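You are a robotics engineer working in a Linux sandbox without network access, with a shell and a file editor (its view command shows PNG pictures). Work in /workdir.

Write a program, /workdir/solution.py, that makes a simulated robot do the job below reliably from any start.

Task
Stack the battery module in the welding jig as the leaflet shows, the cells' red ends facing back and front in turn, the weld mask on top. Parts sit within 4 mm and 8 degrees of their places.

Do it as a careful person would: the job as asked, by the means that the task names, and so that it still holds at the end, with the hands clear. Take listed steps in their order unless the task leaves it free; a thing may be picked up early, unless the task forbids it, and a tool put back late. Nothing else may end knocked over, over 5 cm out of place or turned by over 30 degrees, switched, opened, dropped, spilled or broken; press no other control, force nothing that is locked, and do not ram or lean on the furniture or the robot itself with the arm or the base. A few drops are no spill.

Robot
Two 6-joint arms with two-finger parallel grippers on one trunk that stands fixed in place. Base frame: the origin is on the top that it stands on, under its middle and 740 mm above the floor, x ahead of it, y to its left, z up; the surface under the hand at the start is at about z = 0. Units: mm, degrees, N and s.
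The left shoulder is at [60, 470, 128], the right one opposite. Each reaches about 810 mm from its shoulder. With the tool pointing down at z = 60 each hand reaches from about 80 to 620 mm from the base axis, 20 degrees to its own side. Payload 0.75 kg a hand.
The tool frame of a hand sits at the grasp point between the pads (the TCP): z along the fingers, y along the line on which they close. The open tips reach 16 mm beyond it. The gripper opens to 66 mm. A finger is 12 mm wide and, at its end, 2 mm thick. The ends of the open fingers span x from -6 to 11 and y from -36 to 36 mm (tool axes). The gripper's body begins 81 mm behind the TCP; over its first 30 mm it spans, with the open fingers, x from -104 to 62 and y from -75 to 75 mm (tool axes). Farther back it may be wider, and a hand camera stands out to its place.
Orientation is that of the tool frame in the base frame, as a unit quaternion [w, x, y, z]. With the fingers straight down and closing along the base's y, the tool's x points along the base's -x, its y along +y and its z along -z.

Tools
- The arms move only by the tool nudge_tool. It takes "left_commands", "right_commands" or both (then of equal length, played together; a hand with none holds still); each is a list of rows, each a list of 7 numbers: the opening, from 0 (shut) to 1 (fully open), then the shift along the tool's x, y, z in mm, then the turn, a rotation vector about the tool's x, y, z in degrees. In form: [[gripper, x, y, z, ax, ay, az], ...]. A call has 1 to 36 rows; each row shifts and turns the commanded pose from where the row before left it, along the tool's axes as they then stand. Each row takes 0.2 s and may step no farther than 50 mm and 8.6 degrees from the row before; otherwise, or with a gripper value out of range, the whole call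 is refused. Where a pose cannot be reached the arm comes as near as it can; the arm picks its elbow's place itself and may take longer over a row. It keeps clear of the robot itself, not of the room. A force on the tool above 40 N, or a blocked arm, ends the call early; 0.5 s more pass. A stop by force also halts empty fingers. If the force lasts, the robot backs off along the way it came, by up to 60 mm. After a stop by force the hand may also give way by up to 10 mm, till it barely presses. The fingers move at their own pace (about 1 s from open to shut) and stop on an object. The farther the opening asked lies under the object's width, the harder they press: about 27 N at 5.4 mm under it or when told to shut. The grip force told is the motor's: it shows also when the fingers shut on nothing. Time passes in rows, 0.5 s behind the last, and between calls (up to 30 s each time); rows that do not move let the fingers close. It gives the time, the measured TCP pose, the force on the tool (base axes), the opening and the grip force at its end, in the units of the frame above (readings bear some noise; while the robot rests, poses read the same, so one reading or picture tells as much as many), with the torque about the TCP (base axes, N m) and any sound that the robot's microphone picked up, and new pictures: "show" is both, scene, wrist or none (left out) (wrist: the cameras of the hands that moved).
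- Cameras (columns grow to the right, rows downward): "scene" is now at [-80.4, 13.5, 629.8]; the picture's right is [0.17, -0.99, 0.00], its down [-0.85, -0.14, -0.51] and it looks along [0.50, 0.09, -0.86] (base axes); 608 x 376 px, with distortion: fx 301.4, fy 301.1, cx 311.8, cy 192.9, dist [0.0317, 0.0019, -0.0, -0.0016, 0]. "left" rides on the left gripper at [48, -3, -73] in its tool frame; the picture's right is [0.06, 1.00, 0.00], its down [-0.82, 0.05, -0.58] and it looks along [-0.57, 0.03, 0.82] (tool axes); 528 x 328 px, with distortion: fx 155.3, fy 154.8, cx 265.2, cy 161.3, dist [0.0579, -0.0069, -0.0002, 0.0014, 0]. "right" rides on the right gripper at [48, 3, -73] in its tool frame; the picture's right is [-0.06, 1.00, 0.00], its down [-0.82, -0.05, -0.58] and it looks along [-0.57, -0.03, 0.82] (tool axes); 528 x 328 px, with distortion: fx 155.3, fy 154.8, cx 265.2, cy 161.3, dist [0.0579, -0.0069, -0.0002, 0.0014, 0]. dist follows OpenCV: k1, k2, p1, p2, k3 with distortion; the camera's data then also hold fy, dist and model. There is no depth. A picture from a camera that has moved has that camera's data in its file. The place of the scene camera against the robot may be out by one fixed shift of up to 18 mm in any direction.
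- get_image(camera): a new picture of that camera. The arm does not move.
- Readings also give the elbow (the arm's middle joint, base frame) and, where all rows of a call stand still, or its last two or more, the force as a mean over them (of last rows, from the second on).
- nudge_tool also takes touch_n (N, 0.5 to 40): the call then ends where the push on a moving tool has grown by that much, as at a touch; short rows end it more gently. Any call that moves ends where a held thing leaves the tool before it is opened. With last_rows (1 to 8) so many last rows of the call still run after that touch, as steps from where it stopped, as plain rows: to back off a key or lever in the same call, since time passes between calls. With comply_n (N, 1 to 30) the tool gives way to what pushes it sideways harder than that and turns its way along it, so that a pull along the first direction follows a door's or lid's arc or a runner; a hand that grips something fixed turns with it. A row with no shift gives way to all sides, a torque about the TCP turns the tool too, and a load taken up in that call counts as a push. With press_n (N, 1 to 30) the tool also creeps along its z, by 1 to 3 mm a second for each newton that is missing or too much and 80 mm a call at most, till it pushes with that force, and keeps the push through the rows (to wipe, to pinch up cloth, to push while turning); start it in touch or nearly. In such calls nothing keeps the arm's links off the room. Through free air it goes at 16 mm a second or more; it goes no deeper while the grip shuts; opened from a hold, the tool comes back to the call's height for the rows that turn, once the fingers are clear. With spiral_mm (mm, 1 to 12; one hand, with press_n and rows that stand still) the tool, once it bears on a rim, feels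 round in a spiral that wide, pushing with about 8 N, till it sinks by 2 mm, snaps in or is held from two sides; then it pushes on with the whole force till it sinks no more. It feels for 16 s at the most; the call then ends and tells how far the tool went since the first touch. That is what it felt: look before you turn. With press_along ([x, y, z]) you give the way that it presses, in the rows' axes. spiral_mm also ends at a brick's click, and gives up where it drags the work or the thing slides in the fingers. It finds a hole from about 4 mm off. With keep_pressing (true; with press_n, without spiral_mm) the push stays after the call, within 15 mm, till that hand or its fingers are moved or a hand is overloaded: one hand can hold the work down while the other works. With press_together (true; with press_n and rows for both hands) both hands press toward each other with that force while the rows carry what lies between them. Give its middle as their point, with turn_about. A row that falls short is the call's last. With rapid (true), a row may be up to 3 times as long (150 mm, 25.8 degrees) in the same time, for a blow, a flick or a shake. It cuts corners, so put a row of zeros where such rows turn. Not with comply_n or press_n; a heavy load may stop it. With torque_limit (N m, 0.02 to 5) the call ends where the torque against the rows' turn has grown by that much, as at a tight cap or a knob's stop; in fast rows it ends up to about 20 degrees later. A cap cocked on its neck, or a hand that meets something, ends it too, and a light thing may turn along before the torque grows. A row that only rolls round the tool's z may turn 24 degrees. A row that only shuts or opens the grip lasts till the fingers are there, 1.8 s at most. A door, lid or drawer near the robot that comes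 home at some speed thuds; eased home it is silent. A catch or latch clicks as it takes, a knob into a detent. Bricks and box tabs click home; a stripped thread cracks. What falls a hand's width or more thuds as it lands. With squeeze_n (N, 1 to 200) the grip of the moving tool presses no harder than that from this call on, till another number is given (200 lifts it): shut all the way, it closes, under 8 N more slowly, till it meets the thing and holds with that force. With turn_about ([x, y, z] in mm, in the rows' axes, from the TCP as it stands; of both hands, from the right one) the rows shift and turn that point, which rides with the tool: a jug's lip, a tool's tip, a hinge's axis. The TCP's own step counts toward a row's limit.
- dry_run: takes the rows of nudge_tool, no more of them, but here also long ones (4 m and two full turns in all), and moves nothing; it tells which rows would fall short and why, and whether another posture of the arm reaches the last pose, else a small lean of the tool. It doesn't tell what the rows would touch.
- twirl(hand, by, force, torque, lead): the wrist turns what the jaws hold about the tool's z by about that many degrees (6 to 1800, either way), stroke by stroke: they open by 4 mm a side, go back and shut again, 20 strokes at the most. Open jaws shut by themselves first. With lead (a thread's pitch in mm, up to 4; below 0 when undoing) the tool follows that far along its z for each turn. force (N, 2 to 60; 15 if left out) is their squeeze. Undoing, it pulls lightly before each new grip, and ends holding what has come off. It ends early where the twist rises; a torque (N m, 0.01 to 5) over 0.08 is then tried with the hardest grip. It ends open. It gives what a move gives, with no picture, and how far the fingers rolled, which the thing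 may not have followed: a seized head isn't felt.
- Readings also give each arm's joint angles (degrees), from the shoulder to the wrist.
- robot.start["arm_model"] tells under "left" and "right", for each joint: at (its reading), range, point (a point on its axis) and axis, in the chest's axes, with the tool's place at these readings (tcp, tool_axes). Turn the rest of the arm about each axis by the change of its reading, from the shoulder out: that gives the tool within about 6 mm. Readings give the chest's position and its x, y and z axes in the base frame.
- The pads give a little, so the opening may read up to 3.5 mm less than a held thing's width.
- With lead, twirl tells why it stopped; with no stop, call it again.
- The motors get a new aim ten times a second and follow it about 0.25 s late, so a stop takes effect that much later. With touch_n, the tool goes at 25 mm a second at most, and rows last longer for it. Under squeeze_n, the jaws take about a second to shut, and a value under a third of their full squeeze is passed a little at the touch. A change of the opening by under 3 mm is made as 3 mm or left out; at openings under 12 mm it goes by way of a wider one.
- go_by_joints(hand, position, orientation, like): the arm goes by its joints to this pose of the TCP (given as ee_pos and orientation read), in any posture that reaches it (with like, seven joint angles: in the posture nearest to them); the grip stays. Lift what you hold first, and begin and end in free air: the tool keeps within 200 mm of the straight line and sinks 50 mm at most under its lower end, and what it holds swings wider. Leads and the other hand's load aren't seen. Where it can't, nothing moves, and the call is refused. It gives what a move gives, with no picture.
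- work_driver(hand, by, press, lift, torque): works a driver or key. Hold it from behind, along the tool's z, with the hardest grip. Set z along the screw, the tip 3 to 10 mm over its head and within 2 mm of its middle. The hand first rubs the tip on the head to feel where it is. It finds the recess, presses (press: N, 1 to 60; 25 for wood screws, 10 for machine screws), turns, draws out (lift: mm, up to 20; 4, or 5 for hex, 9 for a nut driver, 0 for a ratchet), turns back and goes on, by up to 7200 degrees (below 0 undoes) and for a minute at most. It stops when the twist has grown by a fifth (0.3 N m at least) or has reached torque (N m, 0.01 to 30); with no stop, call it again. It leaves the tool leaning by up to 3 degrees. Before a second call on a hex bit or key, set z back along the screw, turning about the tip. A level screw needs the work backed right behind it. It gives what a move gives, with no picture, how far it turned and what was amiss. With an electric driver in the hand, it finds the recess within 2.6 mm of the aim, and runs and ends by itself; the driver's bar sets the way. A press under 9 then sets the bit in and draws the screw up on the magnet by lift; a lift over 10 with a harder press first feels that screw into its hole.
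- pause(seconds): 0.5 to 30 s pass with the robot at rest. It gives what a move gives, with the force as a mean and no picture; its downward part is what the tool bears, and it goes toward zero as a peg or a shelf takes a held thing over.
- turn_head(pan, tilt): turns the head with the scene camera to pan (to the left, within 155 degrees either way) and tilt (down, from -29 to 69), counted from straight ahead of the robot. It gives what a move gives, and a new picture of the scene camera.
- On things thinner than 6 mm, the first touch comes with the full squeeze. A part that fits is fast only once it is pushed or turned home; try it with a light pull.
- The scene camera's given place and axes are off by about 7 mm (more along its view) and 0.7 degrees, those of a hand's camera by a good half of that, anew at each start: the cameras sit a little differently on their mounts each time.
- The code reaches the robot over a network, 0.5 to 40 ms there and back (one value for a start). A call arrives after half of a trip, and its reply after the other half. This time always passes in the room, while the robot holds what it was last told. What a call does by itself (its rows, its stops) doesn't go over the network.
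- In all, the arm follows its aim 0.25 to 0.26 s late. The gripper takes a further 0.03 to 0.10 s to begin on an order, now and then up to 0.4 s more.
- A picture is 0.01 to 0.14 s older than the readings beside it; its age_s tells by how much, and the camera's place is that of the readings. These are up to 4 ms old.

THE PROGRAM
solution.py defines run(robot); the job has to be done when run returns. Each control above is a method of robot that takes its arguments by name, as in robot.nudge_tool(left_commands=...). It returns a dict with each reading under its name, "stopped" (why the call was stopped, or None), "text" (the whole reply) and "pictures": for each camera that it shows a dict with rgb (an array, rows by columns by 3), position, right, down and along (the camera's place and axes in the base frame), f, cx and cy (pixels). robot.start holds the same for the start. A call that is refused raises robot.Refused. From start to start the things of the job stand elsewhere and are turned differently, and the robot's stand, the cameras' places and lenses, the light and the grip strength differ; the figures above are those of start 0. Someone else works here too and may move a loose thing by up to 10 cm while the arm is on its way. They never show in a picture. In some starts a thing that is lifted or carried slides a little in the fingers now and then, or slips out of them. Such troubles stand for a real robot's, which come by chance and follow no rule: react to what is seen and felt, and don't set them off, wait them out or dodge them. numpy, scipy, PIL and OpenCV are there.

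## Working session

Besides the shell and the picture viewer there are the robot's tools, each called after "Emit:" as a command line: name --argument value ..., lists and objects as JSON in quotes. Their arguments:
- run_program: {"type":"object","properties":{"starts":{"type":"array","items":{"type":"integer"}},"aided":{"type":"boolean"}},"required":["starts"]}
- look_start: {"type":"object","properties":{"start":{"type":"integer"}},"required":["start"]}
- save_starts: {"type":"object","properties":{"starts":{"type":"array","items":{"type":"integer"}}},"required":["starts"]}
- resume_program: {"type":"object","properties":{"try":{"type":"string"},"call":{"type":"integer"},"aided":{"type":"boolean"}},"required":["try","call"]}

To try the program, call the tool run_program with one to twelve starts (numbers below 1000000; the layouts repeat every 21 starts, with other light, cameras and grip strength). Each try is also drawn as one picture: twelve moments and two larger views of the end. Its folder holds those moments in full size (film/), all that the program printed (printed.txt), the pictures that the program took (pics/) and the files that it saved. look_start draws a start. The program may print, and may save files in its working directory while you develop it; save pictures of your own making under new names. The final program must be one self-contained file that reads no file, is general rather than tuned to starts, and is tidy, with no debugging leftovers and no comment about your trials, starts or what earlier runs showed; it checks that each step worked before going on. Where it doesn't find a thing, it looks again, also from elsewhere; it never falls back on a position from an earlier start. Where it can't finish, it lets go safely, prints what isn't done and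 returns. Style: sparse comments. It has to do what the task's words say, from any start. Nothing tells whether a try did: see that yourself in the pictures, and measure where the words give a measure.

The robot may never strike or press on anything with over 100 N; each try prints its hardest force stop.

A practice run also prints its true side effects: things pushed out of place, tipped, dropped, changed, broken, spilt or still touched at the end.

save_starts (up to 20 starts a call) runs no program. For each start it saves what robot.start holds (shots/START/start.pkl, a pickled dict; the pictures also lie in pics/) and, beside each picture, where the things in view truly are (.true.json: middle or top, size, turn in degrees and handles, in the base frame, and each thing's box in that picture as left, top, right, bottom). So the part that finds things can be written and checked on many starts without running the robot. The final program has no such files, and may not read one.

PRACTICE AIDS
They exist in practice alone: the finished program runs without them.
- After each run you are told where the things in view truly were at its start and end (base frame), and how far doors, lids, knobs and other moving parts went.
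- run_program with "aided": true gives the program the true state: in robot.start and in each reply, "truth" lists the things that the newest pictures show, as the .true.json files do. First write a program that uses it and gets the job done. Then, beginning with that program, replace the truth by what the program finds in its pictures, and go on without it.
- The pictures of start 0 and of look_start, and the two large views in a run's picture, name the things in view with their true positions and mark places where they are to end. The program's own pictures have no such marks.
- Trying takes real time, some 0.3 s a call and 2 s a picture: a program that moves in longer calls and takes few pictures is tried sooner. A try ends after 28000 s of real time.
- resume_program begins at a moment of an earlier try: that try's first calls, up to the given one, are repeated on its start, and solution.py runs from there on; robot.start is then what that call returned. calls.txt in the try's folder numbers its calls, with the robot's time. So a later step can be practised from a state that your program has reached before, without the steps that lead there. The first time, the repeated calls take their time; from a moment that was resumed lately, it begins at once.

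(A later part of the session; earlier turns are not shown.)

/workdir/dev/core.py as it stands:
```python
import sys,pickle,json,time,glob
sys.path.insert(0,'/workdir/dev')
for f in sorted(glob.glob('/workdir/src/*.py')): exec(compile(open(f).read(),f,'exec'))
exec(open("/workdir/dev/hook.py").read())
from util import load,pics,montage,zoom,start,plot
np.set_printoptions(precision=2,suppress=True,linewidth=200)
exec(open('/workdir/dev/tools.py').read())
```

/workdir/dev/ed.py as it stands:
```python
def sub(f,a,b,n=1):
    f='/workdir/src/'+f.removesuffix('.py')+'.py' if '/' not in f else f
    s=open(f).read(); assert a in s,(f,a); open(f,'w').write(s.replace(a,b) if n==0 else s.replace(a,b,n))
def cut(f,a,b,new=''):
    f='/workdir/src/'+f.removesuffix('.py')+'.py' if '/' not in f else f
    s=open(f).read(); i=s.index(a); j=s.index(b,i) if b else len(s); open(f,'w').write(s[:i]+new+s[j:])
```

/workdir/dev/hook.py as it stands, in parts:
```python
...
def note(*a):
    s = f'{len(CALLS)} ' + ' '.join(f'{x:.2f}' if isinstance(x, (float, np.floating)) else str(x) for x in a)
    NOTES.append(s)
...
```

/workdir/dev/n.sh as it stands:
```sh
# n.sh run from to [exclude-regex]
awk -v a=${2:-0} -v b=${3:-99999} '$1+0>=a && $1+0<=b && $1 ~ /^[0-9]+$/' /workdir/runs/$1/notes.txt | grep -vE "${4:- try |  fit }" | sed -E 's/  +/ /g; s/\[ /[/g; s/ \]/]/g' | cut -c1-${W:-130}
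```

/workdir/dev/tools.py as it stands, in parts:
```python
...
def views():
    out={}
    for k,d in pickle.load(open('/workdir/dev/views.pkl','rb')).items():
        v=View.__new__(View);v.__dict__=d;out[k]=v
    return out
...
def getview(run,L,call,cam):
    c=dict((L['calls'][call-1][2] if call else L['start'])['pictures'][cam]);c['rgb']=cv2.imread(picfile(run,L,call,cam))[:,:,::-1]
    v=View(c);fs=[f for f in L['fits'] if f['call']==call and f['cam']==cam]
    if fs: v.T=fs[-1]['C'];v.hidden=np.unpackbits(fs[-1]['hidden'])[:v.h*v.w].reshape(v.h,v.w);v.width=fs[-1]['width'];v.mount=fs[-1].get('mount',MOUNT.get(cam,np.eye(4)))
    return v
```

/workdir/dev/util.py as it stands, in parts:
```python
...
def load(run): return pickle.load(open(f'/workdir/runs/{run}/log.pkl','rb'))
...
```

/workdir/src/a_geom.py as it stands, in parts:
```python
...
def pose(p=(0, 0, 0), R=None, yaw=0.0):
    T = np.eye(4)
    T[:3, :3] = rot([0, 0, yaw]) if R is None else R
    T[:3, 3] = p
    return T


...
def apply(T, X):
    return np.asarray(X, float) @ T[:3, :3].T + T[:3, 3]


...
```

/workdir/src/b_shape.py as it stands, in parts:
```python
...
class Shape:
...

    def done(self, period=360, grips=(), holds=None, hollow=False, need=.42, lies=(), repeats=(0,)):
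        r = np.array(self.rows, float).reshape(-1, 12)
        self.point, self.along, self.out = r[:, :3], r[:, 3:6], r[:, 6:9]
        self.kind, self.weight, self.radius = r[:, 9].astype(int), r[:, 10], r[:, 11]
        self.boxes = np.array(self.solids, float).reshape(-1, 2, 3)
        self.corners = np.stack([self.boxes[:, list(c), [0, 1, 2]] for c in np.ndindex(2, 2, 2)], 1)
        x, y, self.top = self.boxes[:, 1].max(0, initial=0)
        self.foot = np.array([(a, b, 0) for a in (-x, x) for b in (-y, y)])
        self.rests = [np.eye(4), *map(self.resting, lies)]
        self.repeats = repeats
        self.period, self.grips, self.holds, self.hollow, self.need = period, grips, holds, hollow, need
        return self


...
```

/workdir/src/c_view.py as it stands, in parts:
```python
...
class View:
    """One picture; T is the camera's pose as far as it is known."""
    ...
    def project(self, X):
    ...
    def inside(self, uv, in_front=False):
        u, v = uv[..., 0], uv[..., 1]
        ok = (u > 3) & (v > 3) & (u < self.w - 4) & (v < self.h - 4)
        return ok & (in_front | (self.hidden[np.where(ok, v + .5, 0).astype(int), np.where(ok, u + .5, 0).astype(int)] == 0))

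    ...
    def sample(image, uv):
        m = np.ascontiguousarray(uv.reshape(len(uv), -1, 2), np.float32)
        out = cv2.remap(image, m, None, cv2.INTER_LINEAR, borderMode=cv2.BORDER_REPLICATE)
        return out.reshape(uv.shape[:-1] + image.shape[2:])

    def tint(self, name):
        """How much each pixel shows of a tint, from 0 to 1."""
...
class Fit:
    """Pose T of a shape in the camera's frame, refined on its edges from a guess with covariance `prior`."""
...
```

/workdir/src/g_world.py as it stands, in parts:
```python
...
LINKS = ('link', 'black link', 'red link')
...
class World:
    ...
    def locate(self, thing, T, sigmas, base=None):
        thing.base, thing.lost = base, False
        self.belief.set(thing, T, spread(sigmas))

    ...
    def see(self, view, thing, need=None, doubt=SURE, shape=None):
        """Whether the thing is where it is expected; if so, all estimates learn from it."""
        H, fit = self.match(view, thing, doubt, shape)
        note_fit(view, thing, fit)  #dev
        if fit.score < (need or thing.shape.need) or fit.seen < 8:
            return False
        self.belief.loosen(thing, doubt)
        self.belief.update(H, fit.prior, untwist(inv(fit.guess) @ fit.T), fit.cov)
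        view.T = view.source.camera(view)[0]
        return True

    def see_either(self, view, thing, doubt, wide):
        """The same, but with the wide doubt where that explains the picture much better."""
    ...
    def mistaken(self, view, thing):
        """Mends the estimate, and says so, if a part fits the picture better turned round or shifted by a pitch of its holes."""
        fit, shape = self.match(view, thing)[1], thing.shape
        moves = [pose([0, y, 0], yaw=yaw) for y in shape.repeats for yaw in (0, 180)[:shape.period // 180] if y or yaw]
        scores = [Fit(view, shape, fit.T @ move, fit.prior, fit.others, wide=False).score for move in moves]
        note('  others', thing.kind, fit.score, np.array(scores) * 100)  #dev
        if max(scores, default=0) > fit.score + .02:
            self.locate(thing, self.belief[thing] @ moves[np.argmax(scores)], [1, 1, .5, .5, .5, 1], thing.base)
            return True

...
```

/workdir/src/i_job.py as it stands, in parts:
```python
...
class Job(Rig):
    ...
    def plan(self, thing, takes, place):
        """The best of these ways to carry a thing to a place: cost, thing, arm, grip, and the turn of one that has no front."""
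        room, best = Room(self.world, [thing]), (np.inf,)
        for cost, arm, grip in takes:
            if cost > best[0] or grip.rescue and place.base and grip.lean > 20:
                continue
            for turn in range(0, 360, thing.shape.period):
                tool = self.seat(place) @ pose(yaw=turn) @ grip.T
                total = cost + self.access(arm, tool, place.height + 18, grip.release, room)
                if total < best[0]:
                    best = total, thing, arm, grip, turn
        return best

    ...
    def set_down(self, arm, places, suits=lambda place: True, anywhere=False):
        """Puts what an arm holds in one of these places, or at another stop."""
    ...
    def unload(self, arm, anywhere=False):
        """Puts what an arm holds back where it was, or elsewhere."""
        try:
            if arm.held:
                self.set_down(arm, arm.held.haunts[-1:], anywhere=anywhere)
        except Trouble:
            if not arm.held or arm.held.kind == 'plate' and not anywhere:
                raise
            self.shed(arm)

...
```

```bash
cd /workdir; cat > /tmp/e1.py <<'E'
import sys;sys.path.insert(0,'/workdir/dev')
from ed import *
cut('g_world','        moves = [pose([0, y, 0], yaw=yaw)','            return True\n\n    def see_held','''        moves = [(pose([0, y, 0]), .05) for y in shape.repeats if y] + [(pose(yaw=180), .02)] * (shape.period == 360)
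        gains = [Fit(view, shape, fit.T @ move, fit.prior, fit.others, wide=False).score - fit.score - margin for move, margin in moves]
        if max(gains, default=0) > 0:
            note('  mistaken', thing.kind, fit.score, np.array(gains) * 100)  #dev
            self.locate(thing, self.belief[thing] @ moves[np.argmax(gains)][0], [1, 1, .5, .5, .5, 1], thing.base)
''')
sub('b_shape','repeats=(0,)','repeats=()')
E
python /tmp/e1.py; X='try|sink|peck|tipped|slid|entry|seat| fit |depth|grip miss|leads$'; W=130 bash dev/n.sh 033_start84 526 1290 "$X" | head -40; echo; W=130 bash dev/n.sh 033_start84 1290 2500 "$X" | head -50
```

```text
526 DROP cell [258.8 82.1 138. 0.6 -0.8 -0.7]
528 TROUBLE dropped
534 leads cell 0.20 [382.9 129.7]
536 leads cell 0.67 [252.1 79.3]
543 tumble 0.53 [17.2 46.8 45.6] False [233.6 85.5 95.8] [1. 0. 0.3]
666 carry cell left [285.4 85.5 79.6 0. -72.7 -0.1] lean 15.00 27.60 0.00 True
674 width 27.70
676 put cell True [0. 16.1 12. 0. 0. 0.]
748 TROUBLE the cell does not go down
755 put cell False [284.8 84.9 79.6 -0.1 -72. -0.3]
787 shifted cell left 0.10 0.59 [-0.1 0.1 1.1 0.1 -15.6 -0.] [] 61.66
830 shifted cell left 0.13 0.58 [-1.2 0.2 -1.4 0.3 -18.2 -0.2] [] 58.88
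859 shifted cell left 0.12 0.62 [-3.7 -0.2 -7.9 -0.1 -19.1 0.2] [] 76.40
865 placed cell [0. 0. 0. 0. 0. 0.]
867 leads cell 0.18 [309.4 54.9]
869 leads cell 0.53 [263.5 82.4]
876 tumble 0.53 [36.5 34.9 31.5] False [233.4 87.7 96.8] [0.8 0. 0.6]
995 carry cell left [278.4 88.6 66.4 0.7 -56. 0.7] lean 15.00 27.60 0.00 True
1004 width 27.70
1006 put cell True [0. 16.1 12. 0. 0. 0.]
1070 TROUBLE the cell does not go down
1076 put cell False [278.4 87.5 66.3 0.5 -55.7 0.3]
1106 placed cell [0. 0. 0. 0. 0. 0.]
1112 leads cell 0.74 [113.3 75.8]
1118 tumble 0.60 [34.2 -10.8 -5.4] True [187.3 85.7 71.6] [-1. 0. -0.3]
1142 leads cell 0.60 [113.5 43.5]
1148 tumble 0.66 [19.2 22.9 18.] False [170.1 87.7 69.5] [-0.8 -0.1 -0.6]
1248 carry cell left [472.4 457.8 6. 0. -0.2 2.1] lean 0.00 56 0.00 False
1258 width 55.70
1260 put cell True [0. 16.1 12. 0. 0. 0.]
1287 placed cell [0.1 -0.1 1. 0.1 0.2 0.]
1287 checkpoint 13

1297 carry cell left [474.9 395.9 5.9 0. -0.1 2.1] lean 0.00 56 0.00 False
1304 width 55.70
1306 put cell True [0. -48.4 12. 0. 0. 0.]
1334 placed cell [0.3 0.2 0.1 -0.2 0.1 -0.2]
1334 checkpoint 12
1345 carry cell left [477.4 333.8 5.9 -0. -0. 2.1] lean 0.00 56 0.00 False
1353 width 55.70
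1355 put cell True [0. 48.4 12. 0. 0. 180.]
1383 placed cell [-0. -0.3 0.7 0.2 0. 0.1]
1383 checkpoint 11
1427 carry cell left [317.5 420.8 9.7 -47.8 -39.2 71.1] lean 30.00 56 0.00 True
1443 width 55.70
1446 put cell False [120. 0. 0. 0. 0. 0.]
1473 placed cell [0. 0. 0. 0. 0. 0.]
1476 leads cell 0.18 [146.9 100.6]
1497 leads cell 0.10 [212.3 -81.6]
1502 leads cell 0.38 [148.5 67.7]
1511 tumble 0.69 [53.2 68.1 74.8] False [119.7 1.8 52.4] [0. 0. 1.]
1566 carry cell left [120.1 2.1 -1.9 0.3 -0.4 -4.] lean 0.00 56 0.00 False
1577 width 55.70
1579 put cell True [0. -16.1 12. 0. 0. 180.]
1631 placed cell [-0. -0.2 0.5 0.2 0. -0.]
1631 checkpoint 10
2004 carry cell left [213.6 79.4 101.1 -153.4 5.8 78.1] lean 105.00 27.60 0.00 True
2014 width 27.90
2156 put cell False [140. 20. 28. 69.3 69.3 -69.3]
2179 placed cell [0. 0. 0. 0. 0. 0.]
2184 leads cell 0.91 [142.6 9.2]
2192 tumble 0.84 [35.9 56. 64.2] False [143.4 -49.5 28.5] [1. -0. 0.]
2313 carry cell right [142.6 4.8 28.3 69.6 -68.8 70.2] lean 30.00 27.60 0.00 True
2329 width 27.70
2332 put cell False [120. 0. 0. 0. 0. 90.]
2347 placed cell [0. 0. 0. 0. 0. 0.]
2353 leads cell 0.14 [28.6 5.7]
2355 leads cell 0.35 [110.9 18.4]
2363 tumble 0.78 [68.1 82.9 77.1] False [119. 2.7 53.3] [-0. -0. 1.]
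2400 carry cell left [119.4 2.6 -1. -0.4 -0.3 91.5] lean 0.00 56 0.00 False
2414 width 55.70
2416 put cell True [0. -80.8 12. 0. 0. 180.]
2452 placed cell [-0. -0.1 1.1 0.2 -0. -0.1]
2452 checkpoint 9
2472 carry carrier right [172.8 -305.8 -0.1 -0. 0. -76.] lean 10.00 10.20 0.00 False
2486 width 10.10
2487 draw 30 [15. 26. 10.] 0.00
2491 put carrier True [0. 0. 120.6 0. 0. 0.]
2494 DROP carrier [238.3 -166.1 156.9 -2.5 0.1 -66.3]
2496 TROUBLE dropped
2500 leads carrier 0.58 [249. -142.3] carrier 0.55 [171. -199.3]
```

```bash
cd /workdir; cat > /tmp/e1.py <<'E'
import sys;sys.path.insert(0,'/workdir/dev')
from ed import *
sub('i_job',"self.set_down(arm, arm.held.haunts[-1:], anywhere=anywhere)","self.set_down(arm, [] if arm.grip.rescue else arm.held.haunts[-1:], anywhere=anywhere)")
sub('i_job',"grip.rescue and place.base and grip.lean > 20:","grip.rescue and place.base and (thing.kind != 'plate' or grip.lean > 20):")
E
python /tmp/e1.py; X='try|sink|peck|tipped|slid|entry|seat|depth|grip miss|leads$'; W=130 bash dev/n.sh 033_start76 1250 1302 "$X" | head -24; echo; W=130 bash dev/n.sh 033_start77 1211 1271 "$X" | head -30
```

```text
1250 DROP black link [186.4 161.7 157.6 0.9 -0.5 179.6]
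1252 TROUBLE dropped
1256 fit 442 jig 0.62 137 [0. -0.6 -0.5 -0.3 -0.1 0.] chi 1.86
1256 fit 443 black link 0.31 96 [-3.8 -0.8 1.6 0.6 -0.2 -0.2] chi 1.42
1256 carry black link left [221.2 162. 126.2 0.5 -0.1 -1.] lean 20.00 10 0.00 False
1258 fit 444 jig 0.55 160 [-0.5 -0.4 0.1 -0.2 0.1 -0.] chi 0.90
1258 fit 445 black link 0.27 123 [-3.1 3.3 1.9 0.3 0. -0.1] chi 2.96
1258 TROUBLE the black link is not where it should be
1261 fit 446 jig 0.61 138 [0.2 -0.5 -0.4 -0.3 -0.1 0.] chi 1.83
1261 fit 447 black link 0.33 100 [-4. 3.8 3.5 -0.8 -0.9 -0.2] chi 2.24
1261 carry black link left [221.1 166.6 128. -0.9 -0.8 -1.] lean 0.00 10 0.00 False
1263 fit 448 jig 0.64 191 [0.5 -0.2 -0.5 0.1 0.2 -0.] chi 1.95
1263 fit 449 black link 0.25 95 [1.4 -0.6 -1.8 -1.3 -0.3 0.8] chi 1.60
1263 TROUBLE the black link is not where it should be
1266 fit 450 jig 0.60 139 [0.1 -0.5 -0.5 -0.2 -0.2 0.] chi 1.72
1266 fit 451 black link 0.32 105 [-3.7 3.7 2.3 -0.4 -0.7 -0.1] chi 1.95
1266 carry black link left [221.4 166.5 126.8 -0.5 -0.6 -0.9] lean 10.00 10 0.00 False
1268 fit 452 jig 0.53 204 [-0.4 -0.3 0.1 -0.2 -0. 0.1] chi 1.46
1268 fit 453 black link 0.28 112 [-2.1 0.2 -1.4 -1.1 -0.1 0.9] chi 1.81
1268 TROUBLE the black link is not where it should be
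1271 fit 454 jig 0.60 147 [0.1 -0.3 -0.4 -0.2 -0.1 0.] chi 1.69
1271 fit 455 black link 0.32 99 [-3.8 3.7 2.2 -0.4 -1. -0.1] chi 1.97
1271 carry black link left [221.3 166.4 126.7 -0.5 -0.9 -0.9] lean 10.00 10 0.00 False
1273 fit 456 jig 0.69 143 [0.7 -0.3 -0.4 -0. 0.1 -0.] chi 1.68

1211 DROP link [279.5 -51.4 206.8 1.4 -0.4 -143.5]
1213 TROUBLE dropped
1217 fit 352 jig 0.58 88 [-0.1 -0.9 0.1 -0.1 0.1 -0.] chi 1.11
1217 fit 353 link 0.34 93 [-4.4 -2.2 1.9 -0.7 2.4 0.2] chi 2.14
1217 carry link right [226.3 -64.6 126.5 -0.8 2.3 -0.1] lean 20.00 10 0.00 False
1219 fit 354 jig 0.42 218 [0.4 -0.4 -0.6 -0.1 -0.1 0.] chi 1.19
1219 fit 355 link 0.26 105 [-2.7 3.2 -1.2 0.1 -0.1 -2.1] chi 3.06
1219 TROUBLE the link is not where it should be
1222 fit 356 jig 0.57 85 [-0.3 -0.6 -0.3 -0. 0. -0.] chi 0.99
1222 fit 357 link 0.33 91 [-4.3 -1.9 1.4 0.4 2.2 0.2] chi 1.97
1222 carry link right [226.3 -64.3 126. 0.4 2.1 -0.1] lean 20.00 10 0.00 False
1224 fit 358 jig 0.53 129 [1.3 0.3 0.2 0.1 -0.1 -0.1] chi 1.66
1224 fit 359 link 0.31 55 [0.3 3.2 0.2 -0.5 1.1 -0.1] chi 2.20
1226 fit 360 jig 0.57 120 [0.5 -0.2 0.7 -0.1 -0.1 -0.] chi 1.86
1226 fit 361 link 0.20 65 [0. 0.3 -0.4 -0.4 0.8 -0.] chi 1.06
1229 width 0.00
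1229 TROUBLE the fingers did not get the link
1234 carry link right [226.5 -61. 125.7 -0.4 3.9 -0.2] lean 30.00 10 0.00 False
1236 fit 362 jig 0.41 190 [0.4 0.1 -0.2 0. -0. -0.] chi 0.66
1236 fit 363 link 0.21 115 [-0.7 0.8 1.7 -0. 0. -0.6] chi 1.48
1236 TROUBLE the link is not where it should be
1239 fit 364 jig 0.55 85 [-0.2 -0.5 -0.3 -0. 0. 0.] chi 0.93
1239 fit 365 link 0.30 89 [-3.2 -1.4 1.5 0.1 0.2 -3.1] chi 1.64
1240 carry link left [227.4 -63.9 126. 0.1 0.1 -3.4] lean 20.00 10 0.00 False
1243 fit 366 jig 0.44 223 [0.3 -0.5 -0.5 -0. -0. 0.1] chi 1.19
1243 fit 367 link 0.23 118 [0.6 3.3 1.7 -0. 0.3 -0.6] chi 2.30
1243 TROUBLE the link is not where it should be
1247 fit 368 jig 0.59 83 [-0.1 -0. -0.2 0. 0. -0.] chi 0.48
1247 fit 369 link 0.38 74 [-4.4 -1.5 0.5 0.4 2.4 0.3] chi 1.97
1248 carry link right [226.2 -64. 125. 0.4 2.3 -0.] lean 30.00 10 0.00 False
```

```bash
cd /workdir/dev; cat > t_lk.py <<'E'
from core import *
rows={}
for run in sys.argv[1:]:
    L=load(run);bad={'033_start76':(1250,1404),'033_start77':(1211,1271)}.get(run,(0,0))
    for f in L['fits']:
        if f['kind'] in LINKS and not f['held']:
            T=f['C']@f['T']
            if T[2,3]<100: continue
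            v=getview(run,L,f['call'],f['cam']);false=bad[0]<=f['call']<=bad[1]
            if false and f['score']<.28: continue
            uv=v.project(apply(f['T'],[(x,y,15) for x in(-4,0,4) for y in(-2,2)]));ok=v.inside(uv)
            if ok.sum()<2: rows.setdefault((f['kind'],false,'hid'),[]).append([f['score']]);continue
            rows.setdefault((f['kind'],false,''),[]).append([f['score'],*(View.sample(v.tint(n),uv[ok]).mean() for n in('orange','dark','red'))])
for k,r in sorted(rows.items()):
    r=np.array(r);print(k,len(r));print(np.percentile(r,[0,5,50,95,100],axis=0).T)
E
python t_lk.py $(ls ../runs | grep -E '^03[13]')
```

```text
('black link', False, '') 14
[[0.41 0.42 0.48 0.51 0.52]
 [0.   0.   0.   0.   0.  ]
 [1.   1.   1.   1.   1.  ]
 [0.   0.   0.   0.   0.  ]]
('black link', True, '') 12
[[0.28 0.29 0.32 0.35 0.36]
 [1.   1.   1.   1.   1.  ]
 [0.   0.   0.   0.03 0.06]
 [0.   0.   0.   0.   0.  ]]
('link', False, '') 75
[[0.4  0.5  0.63 0.71 0.77]
 [0.   0.   0.   0.   0.  ]
 [0.   0.   0.   0.61 0.89]
 [0.   0.   0.   0.   0.  ]]
('link', True, '') 7
[[0.3  0.3  0.33 0.38 0.38]
 [1.   1.   1.   1.   1.  ]
 [0.   0.   0.   0.   0.  ]
 [0.   0.   0.   0.   0.  ]]
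('red link', False, '') 14
[[0.38 0.39 0.48 0.57 0.57]
 [0.   0.   0.   0.   0.  ]
 [0.   0.   0.   0.   0.  ]
 [1.   1.   1.   1.   1.  ]]
('red link', True, '') 10
[[0.28 0.28 0.35 0.36 0.36]
 [1.   1.   1.   1.   1.  ]
 [0.   0.   0.   0.05 0.06]
 [0.   0.   0.   0.   0.  ]]
```

```bash
cd /workdir; ls; wc -l src/*; cat build.py; ls runs | tail -20
```

```text
build.py
dev
pics
runs
shots
solution.py
src
start0
   106 src/a_geom.py
   106 src/b_shape.py
   280 src/c_view.py
   261 src/d_models.py
   116 src/e_kin.py
   275 src/f_arm.py
   311 src/g_world.py
   254 src/h_rig.py
   554 src/i_job.py
  2263 total
import sys,glob
src=''.join(open(f).read() for f in sorted(glob.glob('/workdir/src/*.py')))
if 'final' in sys.argv:
    src=''.join(l for l in src.splitlines(True) if not l.rstrip().endswith('#dev'))
else:
    src+='\n\n'+open('/workdir/dev/hook.py').read()+'\nreal_run=run\n'
    for f in sys.argv[1:]: src+=open(f).read()
    src+='\ndef run(robot): dev_run(robot, real_run)\n'
open('/workdir/solution.py','w').write(src)
compile(src,'solution.py','exec');print(len(src.splitlines()),'lines')
031_start58
031_start59
031_start63
031_start64
031_start65
031_start66
031_start70
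031_start71
031_start73
031_start74
031_start75
032_start59
033_start76
033_start77
033_start78
033_start79
033_start80
033_start81
033_start82
033_start84
```

```bash
cd /workdir; cat src/g_world.py
```

```text
# ---------------------------------------------------------------- what is where

NOISE = spread([.15, .15, .25, .1, .1, .08])
SURE = np.zeros((6, 6))
ROUGH = [8, 8, .5, .2, .2, 4]
LINKS = ('link', 'black link', 'red link')


def swung(angle, pads=PADS):
    return pads @ pose(R=rot([0, angle, 0])) @ inv(pads)


def shifted(near, pads, doubt):
    """The fit of a held thing that has moved down, along the pads or round them, if that explains the picture much better."""
    moves = [(down, 0, 0) for down in range(-6, 19, 4)] + [(0, along, 0) for along in (-6, -3, 3, 6)]
    moves += [(down, 0, swing) for down in (-5, 0) for swing in (-15, -10, -5, 5, 10, 15)]
    if near.score < near.shape.need:
        moves += itertools.product(range(-8, 29, 4), range(-12, 13, 3), range(-18, 19, 6))
    ahead = pads[:3, 0] * [1, 1, 0]
    guesses = [near.guess @ swung(swing, pads) @ pose(along * ahead - [0, 0, down]) for down, along, swing in moves]
    fit = hunt(near.view, near.shape, guesses, near.prior + doubt, near.others, Fit.evidence)
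    gain = .15 if near.shape in [SHAPES[kind] for kind in LINKS] else .04
    if fit and fit.score > max(near.score + gain, .4) and fit.evidence() > near.evidence() + .07 * near.seen:
        return fit


class Thing:
    """Its pose is kept in the frame of the arm that holds it, else of the base it rests in, else of the robot."""

    def __init__(self, kind, base=None):
        self.kind, self.shape = kind, SHAPES[kind]
        self.holder, self.base, self.place, self.haunts, self.tried = None, base, None, [], []
        self.lost = self.done = self.handled = False


class World:
    def __init__(self, robot):
        self.belief = Belief()
        self.arms = [Arm(robot, hand, self.belief) for hand in ('left', 'right')]
        self.head = Head(robot, self.belief)
        self.things, self.area = [], None
        self.stand = self.add('stand', np.eye(4), np.zeros(6))

    def add(self, kind, T=None, sigmas=ROUGH, base=None):
        thing = Thing(kind, base)
        self.things.append(thing)
        self.locate(thing, np.eye(4) if T is None else T, sigmas, base)
        thing.lost = T is None
        return thing

    def locate(self, thing, T, sigmas, base=None):
        thing.base, thing.lost = base, False
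        self.belief.set(thing, T, spread(sigmas))

    def lay(self, thing, T):
        """Takes a thing to lie on the table at about this pose."""
        self.locate(thing, T, np.zeros(6))
        self.belief.loosen(thing, spread([2, 2, .5, .3, .3, 2], pose(R=T[:3, :3].T)))

    def known(self):
        return [t for t in self.things if not t.lost and not (t.base and t.base.lost)]

    def where(self, thing):
        T = self.belief[thing]
        return thing.holder.tool() @ T if thing.holder else self.belief[thing.base] @ T if thing.base else T

    def in_the_way(self, view, thing, T):
        """The other things that may hide a thing at pose T in the camera's frame, in that frame."""
        def extent(shape, pose_):
            X = apply(pose_, shape.corners.reshape(-1, 3))
            return (X[:, :2] / np.maximum(X[:, 2:], 1)).min(0), (X[:, :2] / np.maximum(X[:, 2:], 1)).max(0)
        low, high = extent(thing.shape, T)
        found = []
        for other in self.things:
            if other is not thing and other.kind != 'table' and (other in self.known() or other.base is thing):
                To = T @ self.belief[other] if other.base is thing else inv(view.T) @ self.where(other)
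                a, b = extent(other.shape, To)
                if (a < high + .1).all() and (b > low - .1).all():
                    found.append((other.shape, To))
        return found

    def match(self, view, thing, doubt=SURE, shape=None):
        """The fit of a thing where it is expected, with some added doubt."""
        belief, source, own = self.belief, view.source, thing.holder is view.source
        C, terms = (belief[source.mount], [(source.mount, np.eye(6))]) if own else source.camera(view)
        T = inv(C) @ (belief[thing] if own else self.where(thing))
        terms = [(key, -adjoint(inv(T)) @ block) for key, block in terms]
        terms += thing.holder.sway(thing.holder.q, thing) if thing.holder and not own else [(thing, np.eye(6))]
        H = belief.matrix(terms + ([(thing.base, adjoint(inv(belief[thing])))] if thing.base else []))
        others = () if shape else self.in_the_way(view, thing, T)
        return H, Fit(view, shape or thing.shape, T, H @ belief.cov @ H.T + doubt + NOISE, others)

    def see(self, view, thing, need=None, doubt=SURE, shape=None):
        """Whether the thing is where it is expected; if so, all estimates learn from it."""
        H, fit = self.match(view, thing, doubt, shape)
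        note_fit(view, thing, fit)  #dev
        if fit.score < (need or thing.shape.need) or fit.seen < 8:
            return False
        self.belief.loosen(thing, doubt)
        self.belief.update(H, fit.prior, untwist(inv(fit.guess) @ fit.T), fit.cov)
        view.T = view.source.camera(view)[0]
        return True

    def see_either(self, view, thing, doubt, wide):
        """The same, but with the wide doubt where that explains the picture much better."""
        near, far = (self.match(view, thing, d)[1] for d in (doubt, wide))
        return self.see(view, thing, doubt=wide if far.evidence() > near.evidence() + .07 * near.seen else doubt)

    def mistaken(self, view, thing):
        """Mends the estimate, and says so, if a part fits the picture better turned round or shifted by a pitch of its holes."""
        fit, shape = self.match(view, thing)[1], thing.shape
        moves = [(pose([0, y, 0]), .05) for y in shape.repeats if y] + [(pose(yaw=180), .02)] * (shape.period == 360)
        gains = [Fit(view, shape, fit.T @ move, fit.prior, fit.others, wide=False).score - fit.score - margin for move, margin in moves]
        if max(gains, default=0) > 0:
            note('  mistaken', thing.kind, fit.score, np.array(gains) * 100)  #dev
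            self.locate(thing, self.belief[thing] @ moves[np.argmax(gains)][0], [1, 1, .5, .5, .5, 1], thing.base)
            return True

    def see_held(self, views, thing):
        """Sees how a thing sits in the fingers, allowing that it has slid or swung round the pads."""
        held = self.belief[thing]
        pads = inv(held) @ PADS
        steady, loose = spread([.3, .05, .3, .05, .4, .1], pads), spread([.7, .2, 1.3, .3, 1.5, .3], pads)
        nears = [self.match(view, thing, steady)[1] for view in views]
        moves = []
        for near, far in ((near, shifted(near, pads, loose)) for near in nears):
            if far:
                move = inv(near.guess) @ far.T
                others = [Fit(n.view, n.shape, n.guess @ move, n.prior + loose / 2, n.others).evidence() - n.evidence() for n in nears if n is not near]
                moves.append((far.evidence() - near.evidence() + sum(others) - .05 * sum(n.seen for n in nears), move))
                note('  shifted', thing.kind, near.view.source.hand, near.score, far.score, untwist(inv(pads) @ move @ pads), others, moves[-1][0])  #dev
        gain, move = max(moves, key=lambda m: m[0], default=(0, None))
        if gain > 0:
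            self.belief.set(thing, held @ move, spread([1, .4, 1, .6, 1.2, .6], inv(held @ move) @ PADS))
        return any([self.see(view, thing, thing.shape.need - .07, steady / len(views)) for view in views])

    def see_fingers(self, view):
        fingers = Thing('stand')
        fingers.holder = view.source
        self.belief.set(fingers, np.eye(4), np.zeros((6, 6)))
        hidden, view.hidden = view.hidden, np.zeros_like(view.hidden)
        found = self.see(view, fingers, .4, shape=finger_shape(view.width))
        view.hidden = hidden
        return found

    def uncovered(self, view, things):
        """Where the picture shows none of these things."""
        cover = np.zeros((view.h, view.w), np.uint8)
        for thing in (t for t in things if t.kind != 'table'):
            for box in apply(inv(view.T) @ self.where(thing), thing.shape.corners):
                X = np.concatenate([np.linspace(box[a], box[a | bit], 8) for a in range(8) for bit in (1, 2, 4) if not a & bit])
                X = X[X[:, 2] > 10]
                if len(X) > 2:
                    cv2.fillConvexPoly(cover, cv2.convexHull(np.round(view.project(X)).astype(np.int32)), 1)
        return 1 - np.maximum(cv2.dilate(cover, np.ones((5, 5))), view.hidden).astype(np.float32)

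    def relief(self):
        """A function that tells how far sets of points must and may be raised to rest on the table or on the known things."""
        heights, corner, pitch = np.zeros((500, 400), np.float32), np.array([-200, -750]), 3
        for box in sorted((box for t in self.known() for box in apply(self.where(t), t.shape.corners)), key=lambda box: box[:, 2].max()):
            cv2.fillConvexPoly(heights, cv2.convexHull(np.round((box[:, :2] - corner) / pitch).astype(np.int32)), box[:, 2].max())
        bounds = np.maximum(cv2.erode(heights, np.ones((3, 3))) - 15, 0), cv2.dilate(heights, np.ones((7, 7))) + 3
        return lambda X: [(View.sample(bound, (X[..., :2] - corner) / pitch) - X[..., 2]).max(1) for bound in bounds]

    def marks(self, thing):
        """The coloured marks of a thing; of a holder, with the parts that are still in it."""
        inside = [self.belief[t][:2, 3] for t in self.things if t.base is thing]
        return [m for m in thing.shape.marks if not thing.shape.holds or m[2] <= thing.shape.top
                or any(abs(m[1] - y) < 16 and abs(m[0] - x) < 45 for x, y in inside)]

    def tumble(self, views, thing, area=None):
        """The likeliest pose of a lost part, which may lie in any way, and its score."""
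        def within(view, area, height, margin):
            x, y, _ = view.on_level(np.argwhere(np.ones((view.h, view.w)))[:, ::-1], height).T.reshape(3, view.h, view.w)
            return (x > area[0] - margin) * (x < area[1] + margin) * (y > area[2] - margin) * (y < area[3] + margin)

        maps = []
        for view in views:
            # A colour counts for the thing unless something else may have it, and its lack counts unless something may hide it.
            own = self.uncovered(view, [t for t in self.known() if t.kind in (thing.kind, 'stand', 'leaflet', 'mask')])
            own *= within(view, self.area, 0, 15) * within(view, area or self.area, 40, 50)
            bare = self.uncovered(view, [t for t in self.known() if t.shape.top > 35])
            frame = np.pad(np.ones((view.h - 2, view.w - 2)), 1)
            maps.append({name: cv2.GaussianBlur(view.tint(name) * own - (1 - view.tint(name)) * bare, (0, 0), 1.5) * frame
                         for name in {patch[2] for patch in thing.shape.skin}})
        self.maps = maps  #dev
        return tumble(views, maps, thing.shape, self.relief())

    def leads(self, view, thing, area=None, count=1):
        """Where on the table the picture suggests a lost thing, with scores."""
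        if not thing.shape.marks:
            return [self.tumble([view], thing, area)]
        yaws = range(0, thing.shape.period, 15 if thing.kind in LINKS else 4)
        return sweep(view, self.marks(thing), area or self.area, yaws, self.uncovered(view, self.known()), count)

    def confirm(self, view, thing, T):
        """Takes a lost thing as found if a hand's picture shows its edges and colours near pose T."""
        turns = (-24, -12, 0, 12, 24) if thing.kind in LINKS else (0,)
        found = []
        for k, rest in enumerate(thing.shape.rests if thing.handled else thing.shape.rests[:1]):
            guesses = [inv(view.T) @ T @ pose(yaw=turn + back) @ rest for turn in turns for back in (0, 180)[:1 + (k > 0)]]
            doubt = spread([4, 4, 1.5, .5, .5, 4], inv(rest))
            fit = hunt(view, thing.shape, guesses, doubt, self.in_the_way(view, thing, inv(view.T) @ T @ rest))
            if fit and fit.seen > 50:
                note('  confirm', thing.kind, k, fit.score, fit.seen, likeness(view, self.marks(thing), flat(view.T @ fit.T @ inv(rest), 0)), untwist(view.T @ fit.T @ inv(rest)))  #dev
                found.append((fit.score, flat(view.T @ fit.T @ inv(rest), 0), rest))
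        score, T, rest = max(found, key=lambda f: f[0], default=(0, T, None))
        if score < .42 or likeness(view, self.marks(thing), T) < (.35 if upright(rest) else .15):
            return False
        self.lay(thing, T @ rest)
        thing.lost = not self.see(view, thing, .36)
        return not thing.lost


class Room:
    """The boxes that a hand and its load must keep clear of."""

    def __init__(self, world, without=(), extra=()):
        shapes = [*((t.shape, world.where(t)) for t in world.known() if not t.holder and t not in without), *extra]
        frames = np.array([T @ pose(box.mean(0)) for shape, T in shapes for box in shape.boxes])
        self.half = np.concatenate([shape.boxes[:, 1] - shape.boxes[:, 0] for shape, _ in shapes]) / 2
        self.centre, self.axes, self.size = frames[:, :3, 3], frames[:, :3, :3], norm(self.half, 1)

    def clearance(self, T, balls, floor=True):
        X = apply(T, balls[:, :3])
        low, high = X.min(0) - 45, X.max(0) + 45
        near = norm(self.centre - np.clip(self.centre, low, high), 1) < self.size
        gap = (X[:, 2] - balls[:, 3]).min() if floor else 40.0
        if near.any():
            axes = self.axes[near].transpose(2, 0, 1)
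            local = (axes @ X.T - (axes * self.centre[near]).sum(2, keepdims=True)).astype(np.float32)
            d = np.abs(local) - self.half[near].T[:, :, None].astype(np.float32)
            gap = min(gap, (np.sqrt((np.maximum(d, 0) ** 2).sum(0)) + np.minimum(d.max(0), 0) - balls[:, 3]).min())
        return min(gap, 40.0)


def shape_balls(shape, T=np.eye(4)):
    """Points all over a shape at pose T."""
    X = [np.stack(np.meshgrid(*(np.linspace(a, b, int((b - a) / 12) + 2) for a, b in box.T)), -1).reshape(-1, 3) for box in shape.boxes]
    X = apply(T, np.concatenate(X))
    return np.c_[X, np.zeros(len(X))]


def route(arm, goal, clearance, barred):
    """A short way in joint space from the arm's place to the goal that keeps well clear of everything, or None."""
    error = arm.error(goal)

    def gap(q):
        return clearance(arm.chain.fk(q + error))

    nodes, least = [arm.q, goal], min(7, gap(arm.q) - 1.5, gap(goal) - 1.5)
    for q in (arm.q, goal):
        T = arm.tool(q)
        inward = np.r_[arm.shoulder[:2] - T[:2, 3], 0]
        shifts = [(0, 0, z) for z in (40, 90, 150)] + [(x, 0, z) for x in (-90, 90) for z in (10, 70)]
        shifts += [inward / norm(inward) * r + [0, 0, z] for r, z in ((40, 40), (70, 0), (70, 90), (140, 60), (140, 140), (-70, 90))]
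        nodes += [n for n in (arm.joints_for(pose(s) @ T, q) for s in shifts) if n is not None]
        nodes.append(np.array([q[0], -5, 74, 0, 111, q[5]]))
    random = np.random.default_rng(0)

    def freedom(q):
        return gap(q) + .1 * arm.chain.fk(q)[2, 3]

    def climb(q):
        """Small random steps out of a narrow place."""
        for step in random.normal(size=(250, 6)) * [3, 3, 4, 2, 4, 4]:
            if arm.chain.allows(q + step) and min(gap(q + step), gap(q + step / 2)) > least and freedom(q + step) > freedom(q):
                q = q + step
                yield q

    for _ in range(3):
        way = shortest(nodes, [arm.chain.fk(q)[:3, 3] for q in nodes], gap, least, barred)
        if way:
            return way
        nodes += [*list(climb(arm.q))[:40:2], *list(climb(goal))[:40:2]]


def shortest(nodes, places, gap, least, barred):
    """The cheapest way from the first node to the second, with a toll on narrow gaps."""
    def length(i, j):
        return max(norm(places[i] - places[j]), 2.5 * np.abs(nodes[i] - nodes[j]).max())

    def toll(i, j):
        n, total = int(length(i, j) / 12) + 1, 0.0
        for k in sorted(range(1, n + 1), key=lambda k: (k * .618) % 1):
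            room = gap(nodes[i] + (nodes[j] - nodes[i]) * k / n)
            if room < least:
                return np.inf
            total += max(0, 30 - room) ** 2 / 6
        return np.inf if barred(np.linspace(nodes[i], nodes[j], min(n, 30) + 1)[1:]).any() else total

    queue, came = [(0.0, 0.0, 0, 0, True)], {}
    while queue:
        guess, cost, i, j, checked = heapq.heappop(queue)
        if j in came or guess == np.inf:
            continue
        if not checked:
            extra = toll(i, j)
            heapq.heappush(queue, (guess + extra, cost + extra, i, j, True))
            continue
        came[j] = i
        if j == 1:
            way = [1]
            while came[way[-1]]:
                way.append(came[way[-1]])
            return [nodes[k] for k in reversed(way)]
        for k in set(range(len(nodes))) - set(came):
            c = cost + length(j, k) + 15
            heapq.heappush(queue, (c + length(k, 1), c, j, k, False))
```

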